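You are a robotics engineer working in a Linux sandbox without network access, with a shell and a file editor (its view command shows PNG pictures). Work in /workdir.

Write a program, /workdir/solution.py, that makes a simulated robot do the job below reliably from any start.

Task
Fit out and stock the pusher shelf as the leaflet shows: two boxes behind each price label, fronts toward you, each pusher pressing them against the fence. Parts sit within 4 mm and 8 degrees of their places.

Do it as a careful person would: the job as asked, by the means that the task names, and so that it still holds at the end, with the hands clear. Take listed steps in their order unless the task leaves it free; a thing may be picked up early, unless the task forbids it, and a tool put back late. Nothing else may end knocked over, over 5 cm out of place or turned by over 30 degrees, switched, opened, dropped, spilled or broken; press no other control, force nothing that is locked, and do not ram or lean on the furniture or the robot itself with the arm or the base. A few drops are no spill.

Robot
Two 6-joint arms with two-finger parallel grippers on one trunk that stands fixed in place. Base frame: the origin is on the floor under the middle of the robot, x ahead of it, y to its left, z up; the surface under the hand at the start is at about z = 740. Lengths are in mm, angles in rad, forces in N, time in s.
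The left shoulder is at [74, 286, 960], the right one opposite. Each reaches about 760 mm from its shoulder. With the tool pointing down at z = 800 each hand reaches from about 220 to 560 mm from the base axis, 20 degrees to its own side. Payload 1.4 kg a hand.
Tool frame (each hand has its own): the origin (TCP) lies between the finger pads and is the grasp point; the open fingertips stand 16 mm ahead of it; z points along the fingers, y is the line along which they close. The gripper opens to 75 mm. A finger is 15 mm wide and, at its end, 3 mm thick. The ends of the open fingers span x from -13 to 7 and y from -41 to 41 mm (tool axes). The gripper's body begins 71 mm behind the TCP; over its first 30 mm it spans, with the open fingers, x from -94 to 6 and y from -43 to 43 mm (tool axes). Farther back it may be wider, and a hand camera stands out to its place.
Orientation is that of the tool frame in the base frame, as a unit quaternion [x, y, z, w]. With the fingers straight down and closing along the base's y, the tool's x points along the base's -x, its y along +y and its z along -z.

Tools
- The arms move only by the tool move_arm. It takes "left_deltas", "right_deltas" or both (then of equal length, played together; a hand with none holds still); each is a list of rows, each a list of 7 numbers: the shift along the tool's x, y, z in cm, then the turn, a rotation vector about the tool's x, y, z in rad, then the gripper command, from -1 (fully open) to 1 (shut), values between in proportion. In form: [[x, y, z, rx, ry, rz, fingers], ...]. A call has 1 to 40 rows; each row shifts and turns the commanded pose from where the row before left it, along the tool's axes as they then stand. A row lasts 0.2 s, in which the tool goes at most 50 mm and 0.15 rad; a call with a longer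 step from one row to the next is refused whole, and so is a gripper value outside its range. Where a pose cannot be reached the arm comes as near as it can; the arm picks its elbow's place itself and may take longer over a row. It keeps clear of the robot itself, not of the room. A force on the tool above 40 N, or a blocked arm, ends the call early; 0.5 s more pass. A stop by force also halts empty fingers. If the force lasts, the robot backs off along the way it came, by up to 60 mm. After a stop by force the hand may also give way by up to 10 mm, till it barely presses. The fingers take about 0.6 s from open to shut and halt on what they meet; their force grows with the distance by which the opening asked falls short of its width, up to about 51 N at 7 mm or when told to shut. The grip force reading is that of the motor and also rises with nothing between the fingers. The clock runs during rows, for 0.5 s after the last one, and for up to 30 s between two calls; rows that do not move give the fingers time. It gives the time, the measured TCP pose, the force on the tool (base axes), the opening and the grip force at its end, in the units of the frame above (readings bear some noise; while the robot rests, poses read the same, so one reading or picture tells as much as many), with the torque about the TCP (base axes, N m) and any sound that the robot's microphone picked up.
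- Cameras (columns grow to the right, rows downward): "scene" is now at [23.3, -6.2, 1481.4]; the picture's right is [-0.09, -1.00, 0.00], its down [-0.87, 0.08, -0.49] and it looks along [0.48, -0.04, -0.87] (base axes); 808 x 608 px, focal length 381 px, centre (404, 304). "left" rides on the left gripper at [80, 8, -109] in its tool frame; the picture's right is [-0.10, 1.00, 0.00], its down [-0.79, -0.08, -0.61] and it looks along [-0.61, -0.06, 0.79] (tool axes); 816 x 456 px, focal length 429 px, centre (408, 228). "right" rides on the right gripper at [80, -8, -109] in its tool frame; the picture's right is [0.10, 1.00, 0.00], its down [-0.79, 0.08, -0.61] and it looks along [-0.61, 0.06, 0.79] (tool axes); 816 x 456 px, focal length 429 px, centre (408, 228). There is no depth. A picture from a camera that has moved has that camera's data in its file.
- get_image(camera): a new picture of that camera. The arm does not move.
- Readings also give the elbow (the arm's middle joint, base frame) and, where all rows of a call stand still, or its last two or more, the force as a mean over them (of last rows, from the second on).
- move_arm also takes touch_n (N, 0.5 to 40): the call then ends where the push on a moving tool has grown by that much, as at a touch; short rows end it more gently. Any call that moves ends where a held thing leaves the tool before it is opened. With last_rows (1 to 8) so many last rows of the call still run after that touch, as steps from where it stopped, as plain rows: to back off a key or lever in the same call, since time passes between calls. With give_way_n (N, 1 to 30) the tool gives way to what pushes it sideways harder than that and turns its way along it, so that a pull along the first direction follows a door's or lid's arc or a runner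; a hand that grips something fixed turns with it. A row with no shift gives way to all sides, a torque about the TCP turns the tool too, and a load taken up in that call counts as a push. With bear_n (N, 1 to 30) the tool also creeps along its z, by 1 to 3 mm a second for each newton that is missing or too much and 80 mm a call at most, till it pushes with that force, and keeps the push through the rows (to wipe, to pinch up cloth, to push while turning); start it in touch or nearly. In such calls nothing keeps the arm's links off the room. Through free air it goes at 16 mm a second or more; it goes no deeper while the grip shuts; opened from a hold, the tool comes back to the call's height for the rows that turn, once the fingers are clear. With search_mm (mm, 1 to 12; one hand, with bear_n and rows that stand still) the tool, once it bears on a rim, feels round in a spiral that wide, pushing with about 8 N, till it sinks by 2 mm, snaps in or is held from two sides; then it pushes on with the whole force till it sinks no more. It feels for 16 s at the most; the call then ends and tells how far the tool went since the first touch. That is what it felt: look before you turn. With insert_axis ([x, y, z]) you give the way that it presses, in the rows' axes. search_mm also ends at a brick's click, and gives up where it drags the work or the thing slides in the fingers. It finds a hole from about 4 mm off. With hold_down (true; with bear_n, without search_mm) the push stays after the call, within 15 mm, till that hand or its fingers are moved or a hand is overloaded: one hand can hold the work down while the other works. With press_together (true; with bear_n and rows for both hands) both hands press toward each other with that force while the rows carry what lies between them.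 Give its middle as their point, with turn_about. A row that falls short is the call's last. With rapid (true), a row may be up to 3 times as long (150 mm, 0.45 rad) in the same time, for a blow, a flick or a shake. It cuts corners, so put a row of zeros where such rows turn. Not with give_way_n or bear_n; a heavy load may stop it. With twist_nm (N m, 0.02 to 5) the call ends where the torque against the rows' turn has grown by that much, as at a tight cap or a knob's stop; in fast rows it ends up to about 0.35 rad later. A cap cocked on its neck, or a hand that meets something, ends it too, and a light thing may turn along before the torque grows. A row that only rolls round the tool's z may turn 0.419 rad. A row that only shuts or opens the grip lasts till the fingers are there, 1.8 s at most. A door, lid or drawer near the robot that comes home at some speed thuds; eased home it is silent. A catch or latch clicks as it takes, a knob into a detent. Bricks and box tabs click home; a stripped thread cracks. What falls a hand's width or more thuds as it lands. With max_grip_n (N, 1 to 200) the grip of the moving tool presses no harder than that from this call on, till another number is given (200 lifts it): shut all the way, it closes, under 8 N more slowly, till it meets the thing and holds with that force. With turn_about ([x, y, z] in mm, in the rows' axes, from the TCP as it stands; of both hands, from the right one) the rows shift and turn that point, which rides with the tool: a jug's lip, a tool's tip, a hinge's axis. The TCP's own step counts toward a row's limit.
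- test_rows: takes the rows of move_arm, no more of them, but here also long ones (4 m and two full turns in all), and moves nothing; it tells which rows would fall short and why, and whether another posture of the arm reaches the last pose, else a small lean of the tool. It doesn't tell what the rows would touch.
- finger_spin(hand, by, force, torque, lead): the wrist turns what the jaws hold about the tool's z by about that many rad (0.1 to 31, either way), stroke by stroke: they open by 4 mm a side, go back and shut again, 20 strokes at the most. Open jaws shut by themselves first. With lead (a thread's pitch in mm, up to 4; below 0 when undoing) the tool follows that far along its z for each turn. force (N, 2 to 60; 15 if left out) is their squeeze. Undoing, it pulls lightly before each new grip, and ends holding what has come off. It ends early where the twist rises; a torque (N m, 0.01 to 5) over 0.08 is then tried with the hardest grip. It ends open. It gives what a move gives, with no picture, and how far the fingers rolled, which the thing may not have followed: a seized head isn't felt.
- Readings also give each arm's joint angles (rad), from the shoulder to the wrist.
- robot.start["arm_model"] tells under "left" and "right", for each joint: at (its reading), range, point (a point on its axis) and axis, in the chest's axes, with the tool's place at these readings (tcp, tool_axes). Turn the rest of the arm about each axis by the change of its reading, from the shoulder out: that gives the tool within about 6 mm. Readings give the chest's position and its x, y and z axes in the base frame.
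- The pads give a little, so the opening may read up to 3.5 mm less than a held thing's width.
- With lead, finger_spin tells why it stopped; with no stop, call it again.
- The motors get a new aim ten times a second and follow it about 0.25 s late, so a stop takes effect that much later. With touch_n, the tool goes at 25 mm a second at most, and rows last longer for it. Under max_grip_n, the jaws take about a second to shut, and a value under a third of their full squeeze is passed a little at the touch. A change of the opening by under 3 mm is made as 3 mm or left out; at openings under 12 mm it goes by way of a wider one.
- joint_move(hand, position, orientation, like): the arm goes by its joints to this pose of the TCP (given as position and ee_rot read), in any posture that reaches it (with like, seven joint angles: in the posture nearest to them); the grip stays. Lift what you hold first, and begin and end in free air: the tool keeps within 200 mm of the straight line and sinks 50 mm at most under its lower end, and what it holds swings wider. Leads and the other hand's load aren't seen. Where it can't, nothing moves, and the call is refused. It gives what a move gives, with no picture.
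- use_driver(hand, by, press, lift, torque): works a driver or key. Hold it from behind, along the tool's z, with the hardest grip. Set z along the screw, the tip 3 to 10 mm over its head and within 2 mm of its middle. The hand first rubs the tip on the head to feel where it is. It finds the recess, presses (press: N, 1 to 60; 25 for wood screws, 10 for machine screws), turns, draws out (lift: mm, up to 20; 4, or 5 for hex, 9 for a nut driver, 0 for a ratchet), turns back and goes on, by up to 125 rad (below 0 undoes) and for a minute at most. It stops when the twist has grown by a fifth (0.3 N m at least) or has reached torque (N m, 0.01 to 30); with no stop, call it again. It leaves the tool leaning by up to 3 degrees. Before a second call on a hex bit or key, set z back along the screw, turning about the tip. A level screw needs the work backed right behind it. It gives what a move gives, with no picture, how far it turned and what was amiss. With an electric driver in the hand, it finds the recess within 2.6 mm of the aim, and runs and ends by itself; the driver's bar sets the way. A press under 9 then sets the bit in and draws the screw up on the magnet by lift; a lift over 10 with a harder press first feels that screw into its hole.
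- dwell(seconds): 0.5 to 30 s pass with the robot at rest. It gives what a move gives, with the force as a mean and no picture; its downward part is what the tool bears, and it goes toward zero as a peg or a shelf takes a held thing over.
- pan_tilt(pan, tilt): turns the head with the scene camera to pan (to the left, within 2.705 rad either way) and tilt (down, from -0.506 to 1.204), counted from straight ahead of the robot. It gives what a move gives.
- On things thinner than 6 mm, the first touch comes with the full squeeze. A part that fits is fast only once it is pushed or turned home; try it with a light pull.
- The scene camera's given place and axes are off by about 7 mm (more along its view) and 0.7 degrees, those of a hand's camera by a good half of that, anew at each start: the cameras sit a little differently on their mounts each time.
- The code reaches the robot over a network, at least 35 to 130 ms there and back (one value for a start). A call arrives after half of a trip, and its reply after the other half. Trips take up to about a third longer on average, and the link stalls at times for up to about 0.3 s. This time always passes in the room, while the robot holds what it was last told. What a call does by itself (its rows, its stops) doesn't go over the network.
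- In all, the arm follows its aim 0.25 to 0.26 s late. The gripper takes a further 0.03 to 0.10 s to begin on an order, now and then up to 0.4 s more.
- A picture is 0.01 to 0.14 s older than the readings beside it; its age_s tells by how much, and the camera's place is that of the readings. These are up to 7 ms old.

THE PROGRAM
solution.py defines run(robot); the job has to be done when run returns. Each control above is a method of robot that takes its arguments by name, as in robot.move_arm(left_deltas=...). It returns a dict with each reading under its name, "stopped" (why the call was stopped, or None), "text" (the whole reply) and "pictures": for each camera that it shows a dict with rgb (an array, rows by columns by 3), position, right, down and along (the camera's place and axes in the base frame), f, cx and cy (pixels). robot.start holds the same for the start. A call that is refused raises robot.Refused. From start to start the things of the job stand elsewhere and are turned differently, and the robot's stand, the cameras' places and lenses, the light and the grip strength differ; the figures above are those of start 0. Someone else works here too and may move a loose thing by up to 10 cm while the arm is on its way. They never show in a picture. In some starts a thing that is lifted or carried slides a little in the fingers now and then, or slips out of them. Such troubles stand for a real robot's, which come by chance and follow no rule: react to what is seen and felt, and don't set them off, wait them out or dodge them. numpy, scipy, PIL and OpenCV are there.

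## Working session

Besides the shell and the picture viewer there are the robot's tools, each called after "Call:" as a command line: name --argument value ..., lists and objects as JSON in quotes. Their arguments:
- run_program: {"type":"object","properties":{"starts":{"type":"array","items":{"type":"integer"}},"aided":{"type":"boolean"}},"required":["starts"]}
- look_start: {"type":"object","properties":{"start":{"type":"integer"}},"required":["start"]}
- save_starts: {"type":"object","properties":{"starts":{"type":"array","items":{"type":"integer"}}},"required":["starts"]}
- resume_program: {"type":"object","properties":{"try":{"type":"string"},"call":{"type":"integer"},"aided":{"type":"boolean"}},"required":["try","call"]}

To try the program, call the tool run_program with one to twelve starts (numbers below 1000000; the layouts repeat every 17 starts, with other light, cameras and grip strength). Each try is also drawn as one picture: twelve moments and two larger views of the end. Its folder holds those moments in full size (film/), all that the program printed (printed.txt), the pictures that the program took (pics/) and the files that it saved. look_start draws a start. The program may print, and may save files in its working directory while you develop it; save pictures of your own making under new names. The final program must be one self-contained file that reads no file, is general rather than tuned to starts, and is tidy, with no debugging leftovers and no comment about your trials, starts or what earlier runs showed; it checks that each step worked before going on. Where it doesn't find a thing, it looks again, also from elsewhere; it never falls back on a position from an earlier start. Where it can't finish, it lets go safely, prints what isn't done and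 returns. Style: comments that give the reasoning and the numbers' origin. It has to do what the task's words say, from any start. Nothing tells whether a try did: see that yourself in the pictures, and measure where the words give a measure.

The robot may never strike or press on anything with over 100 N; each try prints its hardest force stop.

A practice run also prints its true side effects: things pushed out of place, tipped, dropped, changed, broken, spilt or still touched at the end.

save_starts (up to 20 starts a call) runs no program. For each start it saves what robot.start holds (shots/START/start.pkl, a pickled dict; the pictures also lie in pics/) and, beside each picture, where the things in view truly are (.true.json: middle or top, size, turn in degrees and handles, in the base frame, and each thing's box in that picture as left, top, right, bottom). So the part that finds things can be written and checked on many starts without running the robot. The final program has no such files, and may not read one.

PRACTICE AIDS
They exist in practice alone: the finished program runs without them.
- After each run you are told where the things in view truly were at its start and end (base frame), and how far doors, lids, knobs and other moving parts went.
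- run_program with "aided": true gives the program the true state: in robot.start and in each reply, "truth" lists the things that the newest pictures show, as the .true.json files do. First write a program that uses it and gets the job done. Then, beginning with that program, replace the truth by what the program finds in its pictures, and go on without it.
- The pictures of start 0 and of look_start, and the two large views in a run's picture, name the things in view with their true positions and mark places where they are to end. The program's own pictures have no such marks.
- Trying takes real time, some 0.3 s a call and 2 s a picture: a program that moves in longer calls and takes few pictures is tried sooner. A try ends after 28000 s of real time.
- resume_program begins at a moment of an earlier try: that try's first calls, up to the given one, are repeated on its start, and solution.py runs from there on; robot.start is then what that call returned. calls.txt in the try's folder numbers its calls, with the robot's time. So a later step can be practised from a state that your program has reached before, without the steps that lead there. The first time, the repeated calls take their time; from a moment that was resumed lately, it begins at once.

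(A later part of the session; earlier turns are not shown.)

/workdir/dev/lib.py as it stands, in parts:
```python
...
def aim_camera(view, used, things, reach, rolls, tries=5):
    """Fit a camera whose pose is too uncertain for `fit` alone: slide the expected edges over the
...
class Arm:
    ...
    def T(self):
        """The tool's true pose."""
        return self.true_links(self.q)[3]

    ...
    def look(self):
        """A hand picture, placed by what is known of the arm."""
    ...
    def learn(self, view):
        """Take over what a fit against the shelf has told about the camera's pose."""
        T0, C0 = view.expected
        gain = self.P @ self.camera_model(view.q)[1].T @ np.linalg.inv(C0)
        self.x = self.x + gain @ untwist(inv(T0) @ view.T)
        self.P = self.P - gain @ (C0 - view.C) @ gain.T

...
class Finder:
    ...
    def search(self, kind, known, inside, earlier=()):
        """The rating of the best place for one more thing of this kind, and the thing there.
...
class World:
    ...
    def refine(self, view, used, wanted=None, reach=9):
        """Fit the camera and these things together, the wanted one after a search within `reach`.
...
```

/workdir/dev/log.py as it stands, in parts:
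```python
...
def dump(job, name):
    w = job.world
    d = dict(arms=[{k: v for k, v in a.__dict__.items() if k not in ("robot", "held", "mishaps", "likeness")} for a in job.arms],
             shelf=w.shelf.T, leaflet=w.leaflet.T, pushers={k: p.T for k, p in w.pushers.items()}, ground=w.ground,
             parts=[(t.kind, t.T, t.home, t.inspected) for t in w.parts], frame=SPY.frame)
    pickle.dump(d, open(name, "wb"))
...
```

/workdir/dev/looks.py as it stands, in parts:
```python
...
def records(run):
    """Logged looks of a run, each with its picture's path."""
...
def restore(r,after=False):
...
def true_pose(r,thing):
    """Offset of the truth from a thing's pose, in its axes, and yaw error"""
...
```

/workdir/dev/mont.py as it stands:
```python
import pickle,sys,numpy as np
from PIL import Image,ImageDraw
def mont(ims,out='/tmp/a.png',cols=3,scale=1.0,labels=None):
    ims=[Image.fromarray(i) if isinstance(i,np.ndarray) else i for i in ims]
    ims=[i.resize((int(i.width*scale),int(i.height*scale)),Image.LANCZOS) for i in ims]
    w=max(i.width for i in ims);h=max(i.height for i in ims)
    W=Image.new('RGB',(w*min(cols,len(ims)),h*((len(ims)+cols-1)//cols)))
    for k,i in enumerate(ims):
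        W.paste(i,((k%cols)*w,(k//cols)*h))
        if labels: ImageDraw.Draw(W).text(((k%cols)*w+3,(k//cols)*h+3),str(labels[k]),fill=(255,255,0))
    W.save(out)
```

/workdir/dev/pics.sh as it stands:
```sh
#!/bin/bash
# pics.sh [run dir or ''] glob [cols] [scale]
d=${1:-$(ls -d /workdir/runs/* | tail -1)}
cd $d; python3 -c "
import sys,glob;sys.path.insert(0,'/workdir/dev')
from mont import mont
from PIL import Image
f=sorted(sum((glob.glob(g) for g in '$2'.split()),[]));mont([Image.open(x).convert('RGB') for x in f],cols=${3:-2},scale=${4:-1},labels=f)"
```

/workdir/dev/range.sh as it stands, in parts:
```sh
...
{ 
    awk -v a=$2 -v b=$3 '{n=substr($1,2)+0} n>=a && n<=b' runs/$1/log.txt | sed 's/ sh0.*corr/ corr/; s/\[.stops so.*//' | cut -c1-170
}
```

```bash
cd /workdir && c() { cut -c1-400 | sed 's/ sh0.*corr/ corr/; s/np.float64//g' | grep -v RESTING | cut -c1-170; }; echo == 62; grep "STEP fence" -A22 runs/023_start62/log.txt | c | head -60; echo == 65; grep "STEP divider [14]" -A22 runs/023_start65/log.txt | c | grep -v "look r\|survey\|bias" | head -70
```

```text
== 62
[326 538] STEP fence
[326 538] leg left fence [408.   21.3 740.    0.   -0.  -85.6] [-40.   0.  44. 180.   0. 180.] 0 goal [488.3  48.3 750.   -0.   -0.  -90.2]
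[330 550]   look l corr [-0.66  0.59 -0.43 -0.06 -0.12 -0.  ] true-est [0.4 5.  0. ] dyaw 0.4 tilt 0 (est 0) w=30.2
[333 553]   look l corr [ 0.53  0.31 -0.32  0.02  0.01 -0.06] true-est [0.4 5.1 0. ] dyaw 0.5 tilt 0 (est 0) w=30.2
[340 561]    at grip [-1.16  1.07 -1.17 -0.32 -0.19  0.21] 0.79
[343 563]    bias opening 3.4
[349 569]    slide [ 0.31 -0.68  0.1 ] 1.0 0.95
[349 569]   look l corr [-0.16 -0.11 -0.58 -0.26 -0.06 -0.19] true-est [ 1.3  2.9 -0.1] dyaw -0.5 tilt 1 (est 1) w=3.4
[353 574] peck -5 0.0 [-5.27  0.4  10.56 -4.88  0.77 27.04]
[358 580] peck -5 -1.45 [-2.92 -0.13  9.91 -2.74  0.25 21.05]
[363 584] peck -5 -2.33 [-3.29 -2.32  8.32 -3.02 -2.6  21.92]
[368 589] peck -5 1.82 [-3.18  1.08 10.48 -2.87  1.57 25.02]
[373 594] peck -8 2.55 [-6.54  0.98 11.63 -6.17  2.09 27.37]
[378 599] peck -8 2.85 [-8.7   1.56 13.33 -8.29  1.26 30.09]
[383 604] peck -8 3.27 [-7.24  2.13 12.05 -6.81  1.57 29.09]
[388 609] peck -8 -1.13 [-7.43  1.42 13.12 -7.04  1.68 29.39]
[393 614] peck -8 -1.45 [-7.73  1.21 10.81 -7.21  0.73 29.6 ]
[398 618] peck -8 -1.72 [-6.22 -0.19 10.6  -5.9   0.19 25.37]
[408 626]    slide [-0.36  0.97 -0.08] 1.22 0.86
[408 626]   look l corr [-0.42  0.02  0.49  0.02 -0.09 -0.03] true-est [-0.7  4.  -0.5] dyaw 0.2 tilt 1 (est 1) w=3.4
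--
[420 649] STEP fence
[420 649] leg left fence [413.1  20.6 740.    0.    0.  -85.8] [-40.   0.  44. 180.  10. 180.] 0 goal [488.3  48.3 750.   -0.   -0.  -90.2]
[424 658]   look l corr [ 0.38  1.04 -0.37 -0.03  0.06  0.12] true-est [0.1 0.1 0. ] dyaw -0.4 tilt 0 (est 0) w=29.4
[427 662]   look l corr [ 0.12  0.64 -0.27  0.03  0.07  0.01] true-est [ 0.5 -0.   0. ] dyaw -0.4 tilt 0 (est 0) w=29.4
[428 664]    at grip [ 0.45 -0.21 -0.48  0.09 -0.01 -0.  ] 0.97
[431 666]    bias opening 3.4
[438 674]    slide [-0.06  0.21 -0.05] 0.34 0.94
[438 674]   look l corr [-0.16  0.1   0.14  0.15 -0.03  0.04] true-est [ 1.7 -1.4  0.4] dyaw 0.2 tilt 0 (est 0) w=3.4
[442 680] peck -5 0.0 [-6.21  1.51 -0.88 -5.69  1.35 17.76]
[443 681] slid [ 2.94  1.74 -0.74  3.4   1.07 16.9 ]
[444 683] down [ 3.58  1.74 -1.16  3.63  1.05  4.88]
[445 685] pushed [ 3.85  1.78 -1.33  3.86  0.72  1.16]
[452 694]   look l corr [-0.42 -0.85  0.71  0.02 -0.08 -0.11]  w=13.4
[452 694]    seating [0.59 0.27 0.3  0.31]
[455 699] survey: pushers [(0.0), (0.0), (0.0)] missing []
[455 699] STEP price strip
[455 699] leg left strip [332.5  37.4 740.   -0.    0.  -91.6] [-15.   0.  30. 180.  10. 180.] 0 goal [466.4  48.3 750.   -0.   -0.  -90.2]
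[459 710]   look l corr [ 0.46  0.3   0.19 -0.03  0.1  -0.01] true-est [0.7 0.  0. ] dyaw 0.3 tilt 0 (est 0) w=36.4
[462 712]   look l corr [ 0.33 -0.31 -0.4   0.13  0.07 -0.04] true-est [-0.2  0.6  0. ] dyaw 0.2 tilt 0 (est 0) w=36.4
[467 718]    at grip [-0.68  0.48 -0.74  0.17 -0.28  0.37] 0.85
[470 720]    bias opening 10.1
== 65
[88 184] STEP divider 1
[88 184] leg left divider [ 430.4 -140.   740.    -0.    -0.  -176.4] [ 25.  -0.  49. 180.  30.  -0.] 0 goal [ 523.   260.7  750.     0.    -0.  -179.8]
[94 199]   look l corr [-0.11  0.12  1.15 -0.05 -0.07  0.04] true-est [-1.4  0.   0. ] dyaw -0.6 tilt 0 (est 0) w=28.5
[97 201]   look l corr [ 0.32 -0.02 -0.05  0.04 -0.02  0.06] true-est [-0.2  0.2  0. ] dyaw -0.5 tilt 0 (est 0) w=28.5
[103 208]    at grip [ 4.05  2.37  4.61 -0.32  0.29  0.36] 0.31
[114 235] STEP divider 1
[114 235] leg left divider [ 430.  -140.3  740.    -0.    -0.  -176.5] [  0.   0.  49. 180.  40.  -0.] 0 goal [ 523.   260.7  750.     0.    -0.  -179.8]
[120 251]   look l corr [-0.42 -0.07  0.13 -0.   -0.03 -0.05] true-est [-1.  -0.3  0. ] dyaw -0.7 tilt 0 (est 0) w=28.5
[124 255]   look l corr [-0.95  0.59  0.61 -0.07 -0.02 -0.04] true-est [-1.6 -0.   0. ] dyaw -0.6 tilt 0 (est 0) w=28.5
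[131 262]    at grip [-3.24 -0.56 -2.22  0.05  0.05 -0.11] 0.46
[141 274]    slide [-0.05  0.   -0.03] 0.1 0.94
[141 274]   look l corr [ 0.4  -1.47 -0.44  0.23  0.01  0.01] true-est [-0.6  0.4  1.1] dyaw 0.2 tilt 1 (est 1) w=2.2
[145 280] peck -5 0.0 [-6.55  1.65  1.63 -5.72  1.42 18.11]
[146 281] slid [-0.11  1.63 -0.32  1.23  2.02 20.51]
[147 283] down [1.56 1.23 0.73 1.56 1.67 1.6 ]
[155 294]   look l corr [-1.15 -0.74  0.18  0.08 -0.04 -0.03]  w=12.9
[155 294]    seating [0.79 0.41 0.38 0.42]
[158 300] STEP divider 2
[158 300] leg right divider [ 388.5 -264.2  740.    -0.    -0.    -3.6] [  0.   0.  49. 180.   0. 180.] 0 relay [315.2 -64.  740.    0.    0.   90. ]
[171 324]    at grip [ 0.03 -0.19 -0.4  -0.09 -0.14  0.14] 0.84
[180 335]    slide [-0.3   0.15 -0.37] 0.92 0.87
--
[271 467] STEP divider 4
[271 467] leg right divider [ 422.8 -199.1  740.     0.    -0.  -165.3] [  0.   0.  49. 180.  20.  -0.] 0 goal [ 523.9  -65.3  750.     0.    -0.  -179.8]
[282 485]    at grip [ 0.37  0.45 -0.34 -0.01  0.18 -0.21] 0.78
[293 495]    slide [-0.01  1.16 -0.25] 1.58 0.82
[297 501] peck -5 0.0 [-5.91 -0.59  7.31 -5.08 -0.69 23.82]
[302 506] peck -5 1.55 [-7.01  1.11  6.94 -6.14  1.66 23.81]
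[307 510] peck -5 -1.66 [-5.64 -1.59  7.08 -4.85 -1.72 23.04]
[312 515] peck -5 2.74 [-7.7   1.59  6.83 -6.76  1.37 24.27]
[317 520] peck -8 -2.58 [-7.69 -1.31  6.86 -6.92 -1.35 22.67]
[322 525] peck -8 3.14 [-9.7   1.6   6.86 -8.79  1.29 24.01]
[327 530] peck -8 -2.91 [-7.95 -1.59  6.43 -7.19 -1.94 22.1 ]
[328 531] slid [-6.56 -2.38  6.02 -4.77 -2.42 30.11]
[329 534] down [-7.83 -1.93 11.56 -7.73 -1.76 17.25]
[330 538] pushed [-8.01 -2.66  9.44 -7.98 -2.53 12.12]
[331 541] pushed [-8.3  -3.28  9.42 -8.29 -3.61 11.46]
[336 547]    slide [-1.29  8.5  -3.49] 14.42 0.89
--
[351 573] STEP divider 4
[351 573] leg right divider [ 419.7 -199.8  740.    -0.     0.  -165.4] [ 25.  -0.  49. 180.  10.  -0.] 0 goal [ 523.9  -65.3  750.     0.    -0.  -179.8]
[361 586]    at grip [ 0.15  0.22 -0.18  0.03 -0.05  0.11] 0.85
[371 595]    slide [ 0.18 -0.15  0.02] 0.26 0.89
[375 600] peck -5 0.0 [-7.99  0.19  4.67 -7.02 -0.31 22.41]
[376 602] slid [ 1.81 -0.87 -0.25  3.   -1.03 19.41]
[377 603] down [ 2.7  -0.82 -0.85  2.71  0.    0.81]
[383 611]    seating [0.72 0.28 0.28 0.38]
[386 617] STEP fence
[386 617] leg left fence [360.1  87.  740.   -0.    0.  -93.9] [-50.   0.  44. 180.   0. 180.] 0 goal [430.2  97.5 750.   -0.   -0.  -89.8]
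[390 629]   look l corr [ 0.13  0.7  -0.3  -0.03 -0.05 -0.04] true-est [0.1 0.1 0. ] dyaw 0.0 tilt 0 (est 0) w=30.0
[393 632]   look l corr [-0.14 -0.08  0.01  0.08 -0.07  0.02] true-est [0.1 0.3 0. ] dyaw 0.1 tilt 0 (est 0) w=30.0
[397 637]    at grip [ 0.12 -0.4  -0.42 -0.05  0.01 -0.04] 0.88
[406 645]    slide [-0.32  0.61  0.43] 2.27 0.95
[406 645]   look l corr [-0.42  0.15 -0.09 -0.05 -0.06  0.04] true-est [ 0.4 -0.6  0.1] dyaw 0.1 tilt 0 (est 0) w=3.3
```

```bash
cd /workdir && c() { cut -c1-400 | sed 's/ sh0.*corr/ corr/; s/np.float64//g' | grep -v RESTING | cut -c1-170; }; echo == 69; grep "STEP divider 3" -A22 runs/023_start69/log.txt | c | grep -v "look r\|survey\|bias" | head -30; for s in 65 68; do echo == $s; grep -A200 "STEP release" runs/023_start$s/log.txt | c | grep -v "look \|survey"; done
```

```text
== 69
[205 381] STEP divider 3
[205 381] leg right divider [ 599.3 -354.8  740.    -0.     0.    -1.1] [-25.   0.  49. 180.  30. 180.] 0 goal [597.3   1.3 750.   -0.   -0.   -0.6]
[218 403]    at grip [-0.85 -0.1  -0.96 -0.15 -0.09 -0.14] 1.06
[229 415]    slide [ 0.69 -0.85  0.18] 1.3 0.78
[233 421] peck -5 0.0 [-6.07  1.68  0.23 -5.3   1.33 15.99]
[234 423] slid [-5.    2.41 -2.42 -3.51  1.36 19.53]
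[235 424] down [-3.5   1.86  9.52 -3.45  0.74 13.29]
[236 427] pushed [-4.61  2.77 10.04 -4.58  3.21 13.14]
[237 430] pushed [-5.43  1.27  8.4  -5.42  1.36 10.4 ]
[245 440]    slide [ 0.72 -0.32  0.74] 2.04 0.76
[261 473] STEP divider 3
[261 473] leg right divider [ 600.9 -228.3  740.    -0.    -0.  -178.1] [ 25.  -0.  49. 180.  30.  -0.] 0 goal [597.3   1.3 750.    0.    0.  179.4]
[275 489]    at grip [-1.74  0.39 -1.16 -0.2  -0.22  0.04] 1.02
[285 500]    slide [ 0.04 -0.06 -0.02] 0.1 0.86
[289 505] peck -5 0.0 [-6.17 -1.54  2.96 -5.21 -1.72 20.57]
[290 507] slid [ 2.33 -1.56 -0.7   3.39 -1.34 17.84]
[291 508] down [ 3.17 -2.24 -0.19  3.19 -1.4   2.06]
[300 519]    seating [0.73 0.21 0.2  0.34]
[303 526] STEP divider 4
[303 526] leg right divider [ 616.4 -355.7  740.     0.     0.    -1.2] [-25.   0.  49. 180.  20. 180.] 0 goal [596.5 -72.7 750.   -0.   -0.   -0.6]
[318 548]    at grip [-0.09 -0.41 -0.86  0.02 -0.14  0.01] 0.61
== 65
[931 1346] STEP release the rose pusher
[939 1361] shove left [ 1.73  0.09 -4.99] [-6.   2.  -1.5]
[943 1366] released [  0.     0.     0.73  90.     0.72 107.  ]
[946 1371] STEP release the tea pusher
[954 1383] shove left [ 0.75 -1.12 -3.66] [10.5 -2.5 -2.1]
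[958 1387] released [  0.     0.     0.78  47.     0.77 112.  ]
[962 1391] released [  0.     0.     0.83  46.     0.7  112.  ]
[965 1396] released [  0.     0.     0.83  49.     0.73 116.  ]
[971 1404]   OFF tea front tea box true-est [ 0.7 -7.   0.4] dyaw 0.3 tilt 0 (est 1)
[971 1404]   OFF tea back tea box true-est [ -0.1 -22.2   0.3] dyaw -0.4 tilt 0 (est 0)
[971 1404] STEP release the tea pusher
[977 1414] shove left [-2.69 -0.13 -3.98] [ 6.5 -2.5 -0.2]
[982 1421] released [  0.     0.     0.84  89.     0.75 108.  ]
[985 1426] STEP release the plaster pusher
[994 1442] shove right [ 2.76  1.51 -4.62] [ 7.9  3.3 -0.2]
[995 1442] shove right [-1.61 -0.27 -0.16] [ 4.3  2.4 -0.7]
[1002 1452] released [ 0.    0.    0.73 99.    0.68 94.  ]
== 68
[764 1102] STEP release the rose pusher
[772 1117] shove left [ 1.33  2.17 -5.08] [ 9.5 -3.8 -1.4]
[777 1124] released [  0.     0.     0.67  74.     0.64 120.  ]
[781 1130] STEP release the tea pusher
[790 1144] shove right [ 7.82 -3.02  5.07] [ 8.1  1.1 -0.5]
[791 1145] shove right [-5.   -0.42  3.52] [-5.9 -2.3  0.8]
[796 1150] released [  0.     0.     0.66  65.     0.62 106.  ]
[799 1155] STEP release the plaster pusher
[807 1168] shove right [ 6.24 -0.66 -0.1 ] [11.1  2.4 -1.8]
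[808 1169] shove right [-4.84 -0.82 -2.32] [5.1 1.1 0. ]
[812 1174] released [ 0.    0.    0.78 45.    0.66 88.  ]
[816 1179] released [  0.     0.     0.65  50.     0.56 124.  ]
[820 1184] released [ 0.    0.    0.59 43.    0.55 88.  ]
[826 1191]   OFF plaster back plaster box true-est [  0.8 -20.7   0. ] dyaw 0.2 tilt 0 (est 1)
[826 1191] STEP release the plaster pusher
[834 1205] shove right [ 0.89 -0.79 -5.24] [-0.5  0.3 -0.9]
[838 1210] released [ 0.    0.    0.78 41.    0.66 88.  ]
[841 1214] released [  0.     0.     0.65  49.     0.57 125.  ]
[845 1219] released [ 0.    0.    0.61 43.    0.56 83.  ]
[851 1228]   OFF plaster back plaster box true-est [  0.8 -20.7   0. ] dyaw 0.2 tilt 0 (est 1)
[851 1228] STEP release the plaster pusher
[860 1242] shove right [-0.66 -1.75 -1.  ] [ 5.4  0.9 -0.9]
[864 1247] released [ 0.    0.    0.79 57.    0.67 87.  ]
```

```bash
cd /workdir && python3 - <<'E'
import glob,re,numpy as np
rows=[]
for f in sorted(glob.glob('runs/02[123]*/log.txt')):
    kind=None;cur=None
    for l in open(f):
        m=re.search(r'\] leg \w+ (\w+)',l)
        if m:
            kind=m.group(1);cur=None
        num=lambda l:[float(x) for x in l.split('[')[-1].split(']')[0].split()]
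        if kind in('divider','fence','strip'):
            if '] peck' in l: pk=num(l)
            if '] slid' in l:
                if cur is None: cur=dict(f=f[5:16],kind=kind,pk=pk,slid=[],push=0,seat=None); rows.append(cur)
                cur['slid'].append(num(l))
            if cur and '] down' in l: cur['down']=num(l)
            if cur and '] pushed' in l: cur['push']+=1; cur['last']=num(l)
            if cur and 'seating' in l: s=num(l); cur['seat']=s[0]>max(s[1:])
for k in('divider','fence','strip'):
    R=[r for r in rows if r['kind']==k]
    good=[r['slid'][-1][0] for r in R if r['seat']]
    print(k,len(R),'good',len(good),np.percentile(good,[0,5,10,25,50,90,100]).round(1),'pushes',np.bincount([r['push'] for r in R if r['seat']]), 'two slides',sum(len(r['slid'])>1 for r in R))
    for r in R:
        if not r['seat'] or r['slid'][-1][0]<0.3: print('  ',r['f'],r['seat'],r['pk'][:3],r['slid'],r.get('down'),r['push'])
E
cat dev/reltest.py | head -40
```

```text
divider 103 good 100 [-1.3 -0.6 -0.1  0.6  1.3  2.8  6.3] pushes [86 14] two slides 1
   021_start44 True [-7.14, 1.4, 3.54] [[-0.27, -1.86, -1.08, 0.88, -0.94, 18.25]] [-0.38, -0.11, 3.55, -0.34, 1.17, 6.87] 1
   021_start44 True [-8.53, -0.18, 3.59] [[-0.01, -0.81, -0.58, 1.36, -0.77, 20.52]] [1.59, 0.69, -0.86, 1.6, 0.38, 0.84] 0
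   021_start45 True [-6.91, 3.38, 0.47] [[0.22, 2.16, -2.25, 1.55, 1.9, 18.48]] [-0.18, 3.1, -1.0, -0.14, 3.42, 2.73] 0
   021_start45 True [-4.81, -0.22, -0.7] [[-0.02, -0.61, -0.47, 1.28, 0.12, 20.07]] [1.46, -0.53, -0.66, 1.47, -0.51, 0.74] 0
   021_start46 True [-6.96, -0.37, 2.02] [[0.1, -1.79, -0.52, 1.38, -0.69, 19.77]] [2.15, -0.37, -0.47, 2.16, -0.07, 1.43] 0
   021_start48 True [-7.5, -1.12, 1.77] [[-0.07, 1.03, -0.77, 1.14, 0.96, 19.02]] [0.03, 0.21, -0.82, 0.06, -0.68, 2.18] 0
   021_start58 None [-8.62, 0.83, 5.37] [[-6.85, 1.08, 4.66, -4.97, 1.09, 29.36]] [-9.45, 0.92, 13.06, -9.38, 1.66, 17.92] 2
   021_start58 True [-7.12, 1.62, -0.58] [[-0.56, 2.2, -1.94, 0.78, 2.24, 18.94]] [1.25, 0.82, 1.1, 1.26, 1.33, 2.51] 0
   022_start42 True [-6.24, -0.71, 2.6] [[-1.31, 1.41, 0.55, -0.07, 0.47, 20.57]] [2.13, 0.88, -0.44, 2.14, 0.88, 1.04] 0
   022_start45 True [-6.84, -2.62, 2.4] [[0.07, -1.97, -1.67, 1.42, -1.98, 19.22]] [-0.35, -2.05, -1.64, -0.34, -2.39, 0.56] 0
   022_start49 True [-7.26, -0.88, -0.16] [[-0.74, 1.13, 0.24, 0.67, 1.19, 21.64]] [0.32, -0.25, -0.02, 0.33, -0.82, 1.3] 0
   022_start52 True [-5.81, 0.02, -0.03] [[-0.87, -0.33, 0.9, 0.51, -0.64, 22.05]] [0.76, 1.29, -0.12, 0.77, 2.19, 1.02] 0
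   022_start52 True [-6.15, -0.48, 5.2] [[-0.67, -1.17, -0.32, 0.76, -1.12, 21.17]] [0.23, -1.06, -0.47, 0.24, -1.13, 0.85] 0
   022_start58 True [-5.97, -1.35, 5.28] [[0.22, -2.01, -1.15, 1.45, -0.23, 18.75]] [2.08, -1.62, -1.14, 2.09, -1.11, 1.04] 0
   023_start59 True [-6.3, -0.76, 3.35] [[0.2, 1.3, -1.52, 1.48, 0.35, 18.8]] [0.84, 1.21, -0.43, 0.85, 0.94, 1.2] 0
   023_start61 True [-7.52, -0.02, 3.25] [[-0.21, -0.33, -0.28, 1.21, -0.52, 21.15]] [1.11, 0.17, -0.51, 1.13, 0.6, 1.37] 0
   023_start62 True [-1.91, -1.49, -1.55] [[-1.33, -0.95, -1.35, 0.02, -0.96, 19.57]] [-1.3, -1.19, -1.74, -1.28, -1.15, 0.81] 0
   023_start65 True [-6.55, 1.65, 1.63] [[-0.11, 1.63, -0.32, 1.23, 2.02, 20.51]] [1.56, 1.23, 0.73, 1.56, 1.67, 1.6] 0
   023_start65 None [-7.95, -1.59, 6.43] [[-6.56, -2.38, 6.02, -4.77, -2.42, 30.11]] [-7.83, -1.93, 11.56, -7.73, -1.76, 17.25] 2
   023_start67 True [-5.83, 1.94, -0.48] [[0.23, 2.98, -1.42, 1.57, 2.64, 19.4]] [0.94, 2.32, -1.37, 0.95, 2.84, 0.41] 0
   023_start68 True [-5.69, -1.09, 1.65] [[0.17, -1.11, -0.99, 1.44, -1.23, 19.34]] [1.67, -0.49, -1.55, 1.68, -0.44, 0.06] 0
   023_start69 True [-5.98, -0.71, -0.16] [[-0.07, -0.31, 0.13, 1.24, 0.39, 20.71]] [1.79, 0.11, 0.75, 1.79, 0.29, 2.03] 0
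   023_start69 True [-7.33, -0.77, 2.13] [[-0.01, -1.69, -0.95, 1.27, -1.22, 19.47]] [0.52, 0.02, -0.73, 0.53, 0.91, 1.13] 0
   023_start69 None [-6.07, 1.68, 0.23] [[-5.0, 2.41, -2.42, -3.51, 1.36, 19.53]] [-3.5, 1.86, 9.52, -3.45, 0.74, 13.29] 2
fence 31 good 24 [-2.   0.2  0.6  1.2  1.8  3.5  5.4] pushes [ 2 13  9] two slides 0
   021_start43 True [-6.75, -0.96, 0.73] [[-1.98, 0.54, 0.26, -0.95, -1.48, 26.64]] [-0.84, -0.05, -0.16, -0.82, 0.08, 3.3] 0
   021_start48 None [-4.5, 0.09, -0.87] [[1.11, 0.95, -0.23, 1.8, -0.69, 21.32]] [1.68, 0.47, -0.4, 1.75, 0.72, 6.46] 2
   021_start58 None [-5.12, 1.48, 5.6] [[-4.67, 3.11, 3.77, -3.97, 0.53, 25.42]] [-1.91, 2.02, 3.38, -1.81, 0.89, 11.74] 2
   021_start58 None [-5.66, 0.15, 4.31] [[7.55, 2.2, 3.99, 7.88, -0.2, 18.78]] None 0
   021_start58 None [-2.25, -1.15, 4.47] [[7.67, 0.33, 3.89, 8.02, -0.82, 19.3]] None 0
   021_start58 False [-5.39, 0.97, -0.39] [[0.18, 3.07, -0.62, 0.79, 0.67, 19.57]] [1.48, 2.13, 0.31, 1.72, 1.53, 13.07] 2
   022_start54 False [-5.78, 1.29, 2.15] [[-1.85, 3.12, -1.18, -1.09, -0.52, 21.25]] [0.15, 1.71, 0.87, 0.31, 1.56, 11.36] 2
   022_start54 True [-2.44, -0.19, 0.39] [[0.14, 0.8, 0.72, 0.84, -0.63, 22.4]] [0.93, 1.33, 0.25, 0.97, 0.13, 5.33] 1
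   023_start75 False [-5.59, 0.3, 4.43] [[-0.43, 2.1, -5.26, 0.24, 0.71, 16.05]] [-1.97, 1.61, -1.36, -1.63, -0.61, 13.65] 2
strip 26 good 25 [-2.6  0.5  1.   1.5  2.5  3.7  5.4] pushes [16  6  3] two slides 0
   021_start48 None [-6.25, -0.65, 2.79] [[6.37, -1.62, 4.47, 6.09, -1.81, 17.94]] None 0
   023_start71 True [-5.8, -1.34, 5.92] [[-2.56, -1.99, 5.27, -2.62, -3.2, 11.47]] [-2.28, -2.6, 5.1, -2.31, -3.32, 0.51] 1
exec(open('/workdir/dev/data.py').read())
r=FakeRobot(1); arms=[Arm(r,n) for n in SIDE]
for X,yc in sorted(set(SH.values())):
  if X<456: continue
  out=[]
  for dx,back in((5,14),(5,22),(12,14),(5,30)):
    shelf=Thing('shelf',standing(X+dx,yc,0)); ps={k:Thing('pusher',shelf.T@shift(PUSHER_X+PUSHER_LOCK,y)) for k,y in LANES.items()}
    parts=[Thing('divider',shelf.T@standing(POCKET_X,y,0,FLOOR)) for y in POCKET_YS]+[Thing('fence',seat_goals(shelf,'fence')[0].T)]
    for k,y in LANES.items():
        h=SHAPES[k].high[1]
        parts+=[Thing(k,shelf.T@standing(x,y,-np.pi/2,DECK)) for x in (FENCE_FACE+3+h,FENCE_FACE+3+3*h+back)]
    s=''
    for k,p in ps.items():
        w=Planner(arms,p,solids_of([shelf]+parts+[u for u in ps.values() if u is not p])+STAND,None).shove(-10,-25)
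        s+=f"{w[0].name[0]}{(inv(p.T)@w[1])[0,3]:.0f}/{np.degrees(np.arccos(-w[1][2,2])):.0f} " if w else 'NONE '
    out.append(s)
  print(X,yc,' | '.join(out))
```

```bash
cd /workdir && grep -n "look l" runs/023_start62/log.txt | sed -n 1,24p | cut -c1-260; dev/pics.sh runs/023_start62 'o0330.jpg o0333.jpg o0349.jpg o0438.jpg' 2 0.9
```

```text
7:[13 28]   look l sh0.58/1185 pu0.73/91 pu0.51/57 pu0.59/37 ro0.54/24 te0.45/100 fe0.53/342 di0.58/98 di0.69/23 di0.71/23 corr [ 2.31 10.92  2.92  1.01  4.12 -1.14]  w=75.0
8:[16 37]   look l sh0.60/679 pu0.51/134 st0.68/131 ro0.67/64 te0.68/57 te0.47/23 fe0.54/174 corr [ 3.06  0.03 -0.5  -0.9  -0.08 -0.18]  w=75.0
9:[19 48]   look l sh0.60/788 pu0.51/209 pu0.57/145 pu0.57/115 st0.60/124 te0.66/30 fe0.43/275 di0.65/75 di0.73/27 di0.68/34 corr [-0.19  0.36  0.09 -0.06 -0.22 -0.05]  w=75.0
10:[22 58]   look l sh0.60/732 pu0.42/107 pu0.77/85 st0.80/71 ro0.61/48 ro0.49/66 te0.66/57 te0.45/64 fe0.50/257 corr [ 0.81 -0.84  4.69 -0.28 -0.37  0.08]  w=75.0
11:[25 68]   look l sh0.58/1200 pu0.53/155 pu0.55/141 pu0.58/46 st0.58/44 fe0.50/163 corr [ 0.54  0.41 -0.71 -0.13 -0.15  0.08]  w=75.0
23:[53 138]   look l ro0.61/63 te0.60/75 te0.60/58 pl0.66/112 pl0.62/95 corr [-3.34  0.3  -1.91 -0.25  0.19  0.04] true-est [ 0.9 -1.5  0. ] dyaw 0.8 tilt 0 (est 0) w=75.0
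25:[57 143]   look l pl0.55/189 pl0.66/111 corr [ 0.28 -0.9  -0.54  0.07  0.01  0.03] true-est [ 0.3 -1.7  0. ] dyaw 0.5 tilt 0 (est 0) w=75.0
26:[60 147]   look l sh0.56/653 pu0.39/123 ro0.61/83 ro0.80/39 te0.46/169 te0.61/67 pl0.46/80 pl0.58/77 corr [ 0.56 -0.34  0.04  0.1  -0.02 -0.06] true-est [ 1.4  0.1 -0. ] dyaw -0.1 tilt 0 (est 0) w=75.0
28:[64 151]   look l sh0.58/665 pu0.47/126 pu0.57/21 ro0.53/132 te0.81/40 te0.54/102 pl0.57/104 corr [-0.27 -0.47  0.03 -0.01 -0.06  0.05] true-est [0.7 0.4 0. ] dyaw -0.3 tilt 0 (est 0) w=75.0
30:[68 156]   look l ro0.69/141 te0.39/191 pl0.58/30 corr [ 0.5   0.22 -0.34 -0.01  0.05  0.01] true-est [-0.2 -3.   0. ] dyaw 1.0 tilt 0 (est 0) w=75.0
31:[71 161]   look l sh0.58/736 pu0.47/84 pu0.53/77 st0.72/156 ro0.68/75 ro0.54/189 te0.60/117 pl0.47/101 pl0.70/20 fe0.51/301 di0.58/23 corr [ 0.81 -0.26 -0.09 -0.11  0.11 -0.03] true-est [ 0.4 -0.5  0. ] dyaw 0.4 tilt 0 (est 0) w=75.0
32:[74 166]   look l sh0.58/538 pu0.59/32 pu0.72/47 pu0.56/37 st0.73/251 ro0.39/48 ro0.45/97 te0.47/90 fe0.54/310 di0.56/151 di0.72/35 di0.61/142 di0.67/59 corr [ 0.23 -0.42 -0.01  0.05 -0.03  0.02] true-est [-0.5  0.4  0. ] dyaw 0.2 tilt 0 (est 0) w=75.0
33:[77 169]   look l sh0.58/898 pu0.42/54 pu0.79/66 pu0.49/90 st0.73/95 te0.42/67 fe0.50/529 di0.60/127 di0.80/18 corr [-0.72  0.47  0.24  0.01 -0.1   0.01] true-est [0.3 0.5 0. ] dyaw 0.3 tilt 0 (est 0) w=75.0
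53:[127 255]   look l sh0.55/559 pu0.44/165 st0.75/145 fe0.50/275 di0.54/140 di0.59/154 di0.62/23 di0.72/52 corr [ 1.18  0.62 -0.28 -0.01  0.08  0.06] true-est [-2.5 -0.3 -0. ] dyaw -0.1 tilt 0 (est 0) w=28.9
54:[130 258]   look l sh0.52/636 pu0.57/163 st0.70/161 fe0.56/316 di0.55/214 di0.61/141 di0.66/54 corr [ 0.56  0.27  0.33 -0.01  0.    0.02] true-est [-1.2 -0.2 -0. ] dyaw -0.3 tilt 0 (est 0) w=28.9
61:[145 276]   look l sh0.56/465 ro0.27/90 te0.21/224 corr [ 0.45  0.68  0.86 -0.09  0.01  0.07] true-est [ 9.8 -0.3 -0.2] dyaw -0.1 tilt 1 (est 0) w=2.1
65:[159 294]   look l sh0.51/694 pu0.38/162 pu0.58/113 st0.71/166 ro0.35/32 te0.56/25 fe0.50/356 di0.65/239 di0.65/36 corr [-0.13 -2.94  1.2   0.18 -0.13 -0.04]  w=13.1
82:[199 369]   look l sh0.39/431 pu0.35/154 st0.71/150 fe0.31/271 di0.50/156 di0.62/40 di0.61/179 corr [ 0.28 -0.56 -0.59 -0.04 -0.12 -0.08] true-est [-0.5 -4.2 -0. ] dyaw -0.3 tilt 0 (est 0) w=29.1
83:[202 372]   look l sh0.40/541 pu0.38/162 st0.69/188 fe0.24/357 di0.55/247 di0.52/21 di0.61/162 corr [ 0.97 -0.23 -0.45 -0.02 -0.05 -0.08] true-est [-0.9 -5.1 -0. ] dyaw -0.3 tilt 0 (est 0) w=29.1
89:[219 391]   look l sh0.63/685 di0.58/167 te0.56/25 corr [ 2.68  0.49 -0.5   0.11  0.18  0.16] true-est [ 2.1  0.2 -0.6] dyaw 0.2 tilt 1 (est 0) w=2.1
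95:[237 414]   look l sh0.45/608 pu0.17/171 pu0.29/119 st0.71/157 fe0.40/328 di0.29/234 di0.62/18 corr [-0.49  1.07 -0.3  -0.11 -0.07  0.08]  w=13.1
134:[330 550]   look l sh0.43/582 pu0.26/160 di0.30/164 di0.50/173 di0.29/109 st0.40/145 fe0.66/360 corr [-0.66  0.59 -0.43 -0.06 -0.12 -0.  ] true-est [0.4 5.  0. ] dyaw 0.4 tilt 0 (est 0) w=30.2
135:[333 553]   look l sh0.46/560 pu0.36/196 di0.26/118 di0.41/119 di0.65/37 st0.31/147 fe0.67/310 corr [ 0.53  0.31 -0.32  0.02  0.01 -0.06] true-est [0.4 5.1 0. ] dyaw 0.5 tilt 0 (est 0) w=30.2
139:[349 569]   look l sh0.58/399 pu0.21/54 pu0.40/113 di0.33/272 di0.69/160 di0.75/17 st0.71/259 corr [-0.16 -0.11 -0.58 -0.26 -0.06 -0.19] true-est [ 1.3  2.9 -0.1] dyaw -0.5 tilt 1 (est 1) w=3.4
```

View /tmp/a.png

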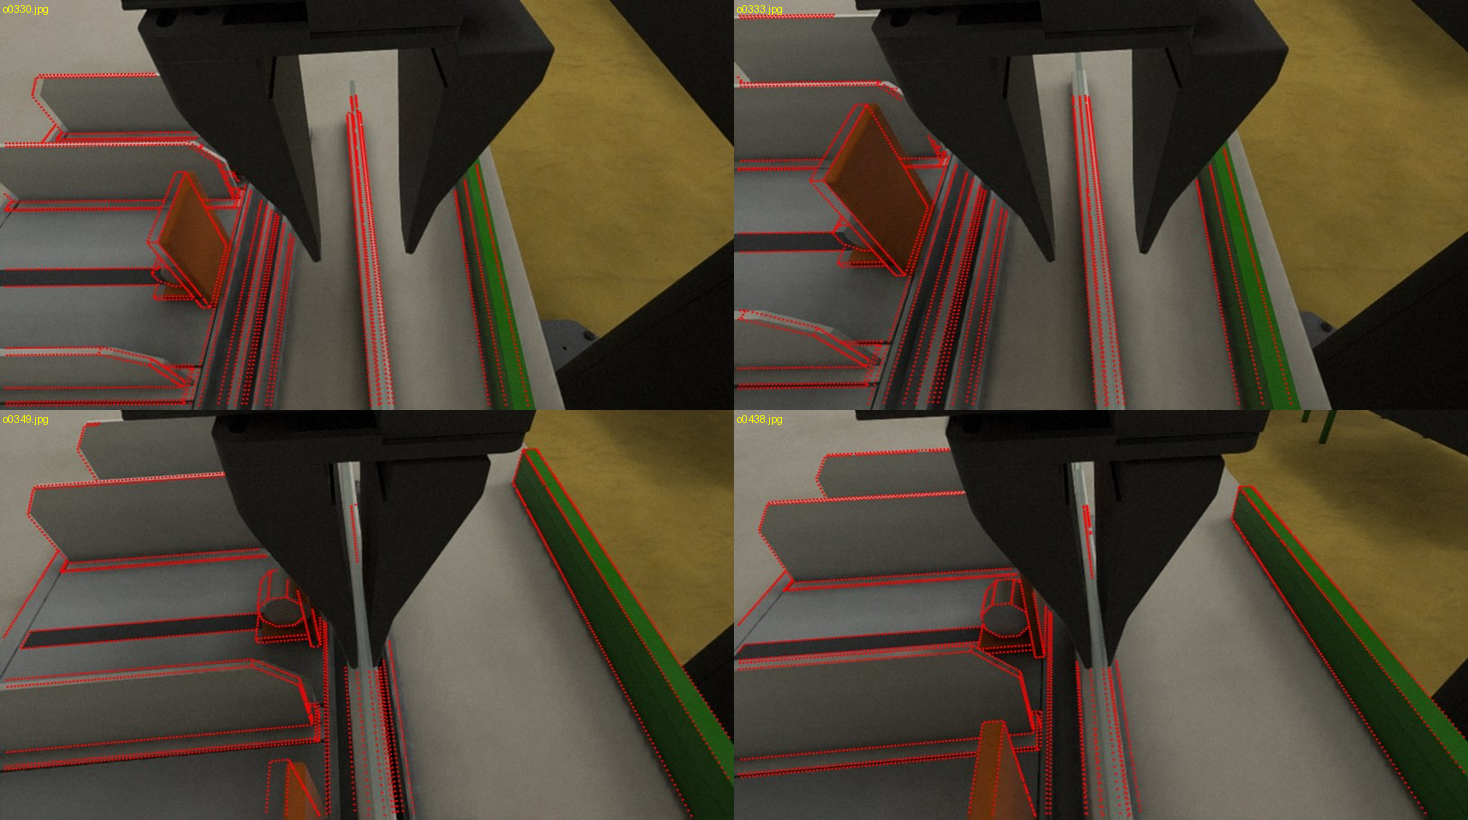

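```bash
cd /workdir && cat > dev/lock.py <<'E'
exec(open('/workdir/dev/looks.py').read())
import time
def score(found):
    m,c=np.array(list(found.values())).T; return m@c/max(c.sum(),1),c.sum()
def attempt(r,wide):
    rep,arm,w,t=restore(r)
    if wide: arm.P=arm.P+wide*arm.DRIFT
    v=arm.look(); used=[x for x in w.things if x is not arm.held and x is not w.leaflet]
    for x in used: x.C=None
    if arm.held: arm.held.T=arm.T@arm.grip
    if wide: aim_camera(v,used,w.things,24,[0])
    s=score(w.refine(v,used,t,r['reach'])); arm.learn(v)
    if arm.held: arm.held.T=arm.T@arm.grip
    x=t or arm.held; e=true_pose(r,x) if x and r['frame'] is not None else None
    return s,arm.T,(e[0] if e else np.full(3,np.nan))
out=[]
for run in sys.argv[2:]:
    for k,r in enumerate(records(run)):
        if not r['arm']['calibrated']: continue
        t0=time.time(); a=attempt(r,0)
        if a[0][0]>0.55 and k%8: out.append((run,r['call'],a,None)); continue
        t1=time.time(); b=attempt(r,25); out.append((run,r['call'],a,b,t1-t0,time.time()-t1))
pickle.dump(out,open(sys.argv[1],'wb'))
E
export OMP_NUM_THREADS=1; (python3 dev/lock.py /tmp/l1.pkl runs/023_start6{2,1,5} runs/023_start75 &  python3 dev/lock.py /tmp/l2.pkl runs/023_start6{7,8,9} runs/023_start59; wait) 2>&1 | tail
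```

```text
Still running in the background as job /tmp/bash_jobs.1000/60d74015069f (pid 7757).
```

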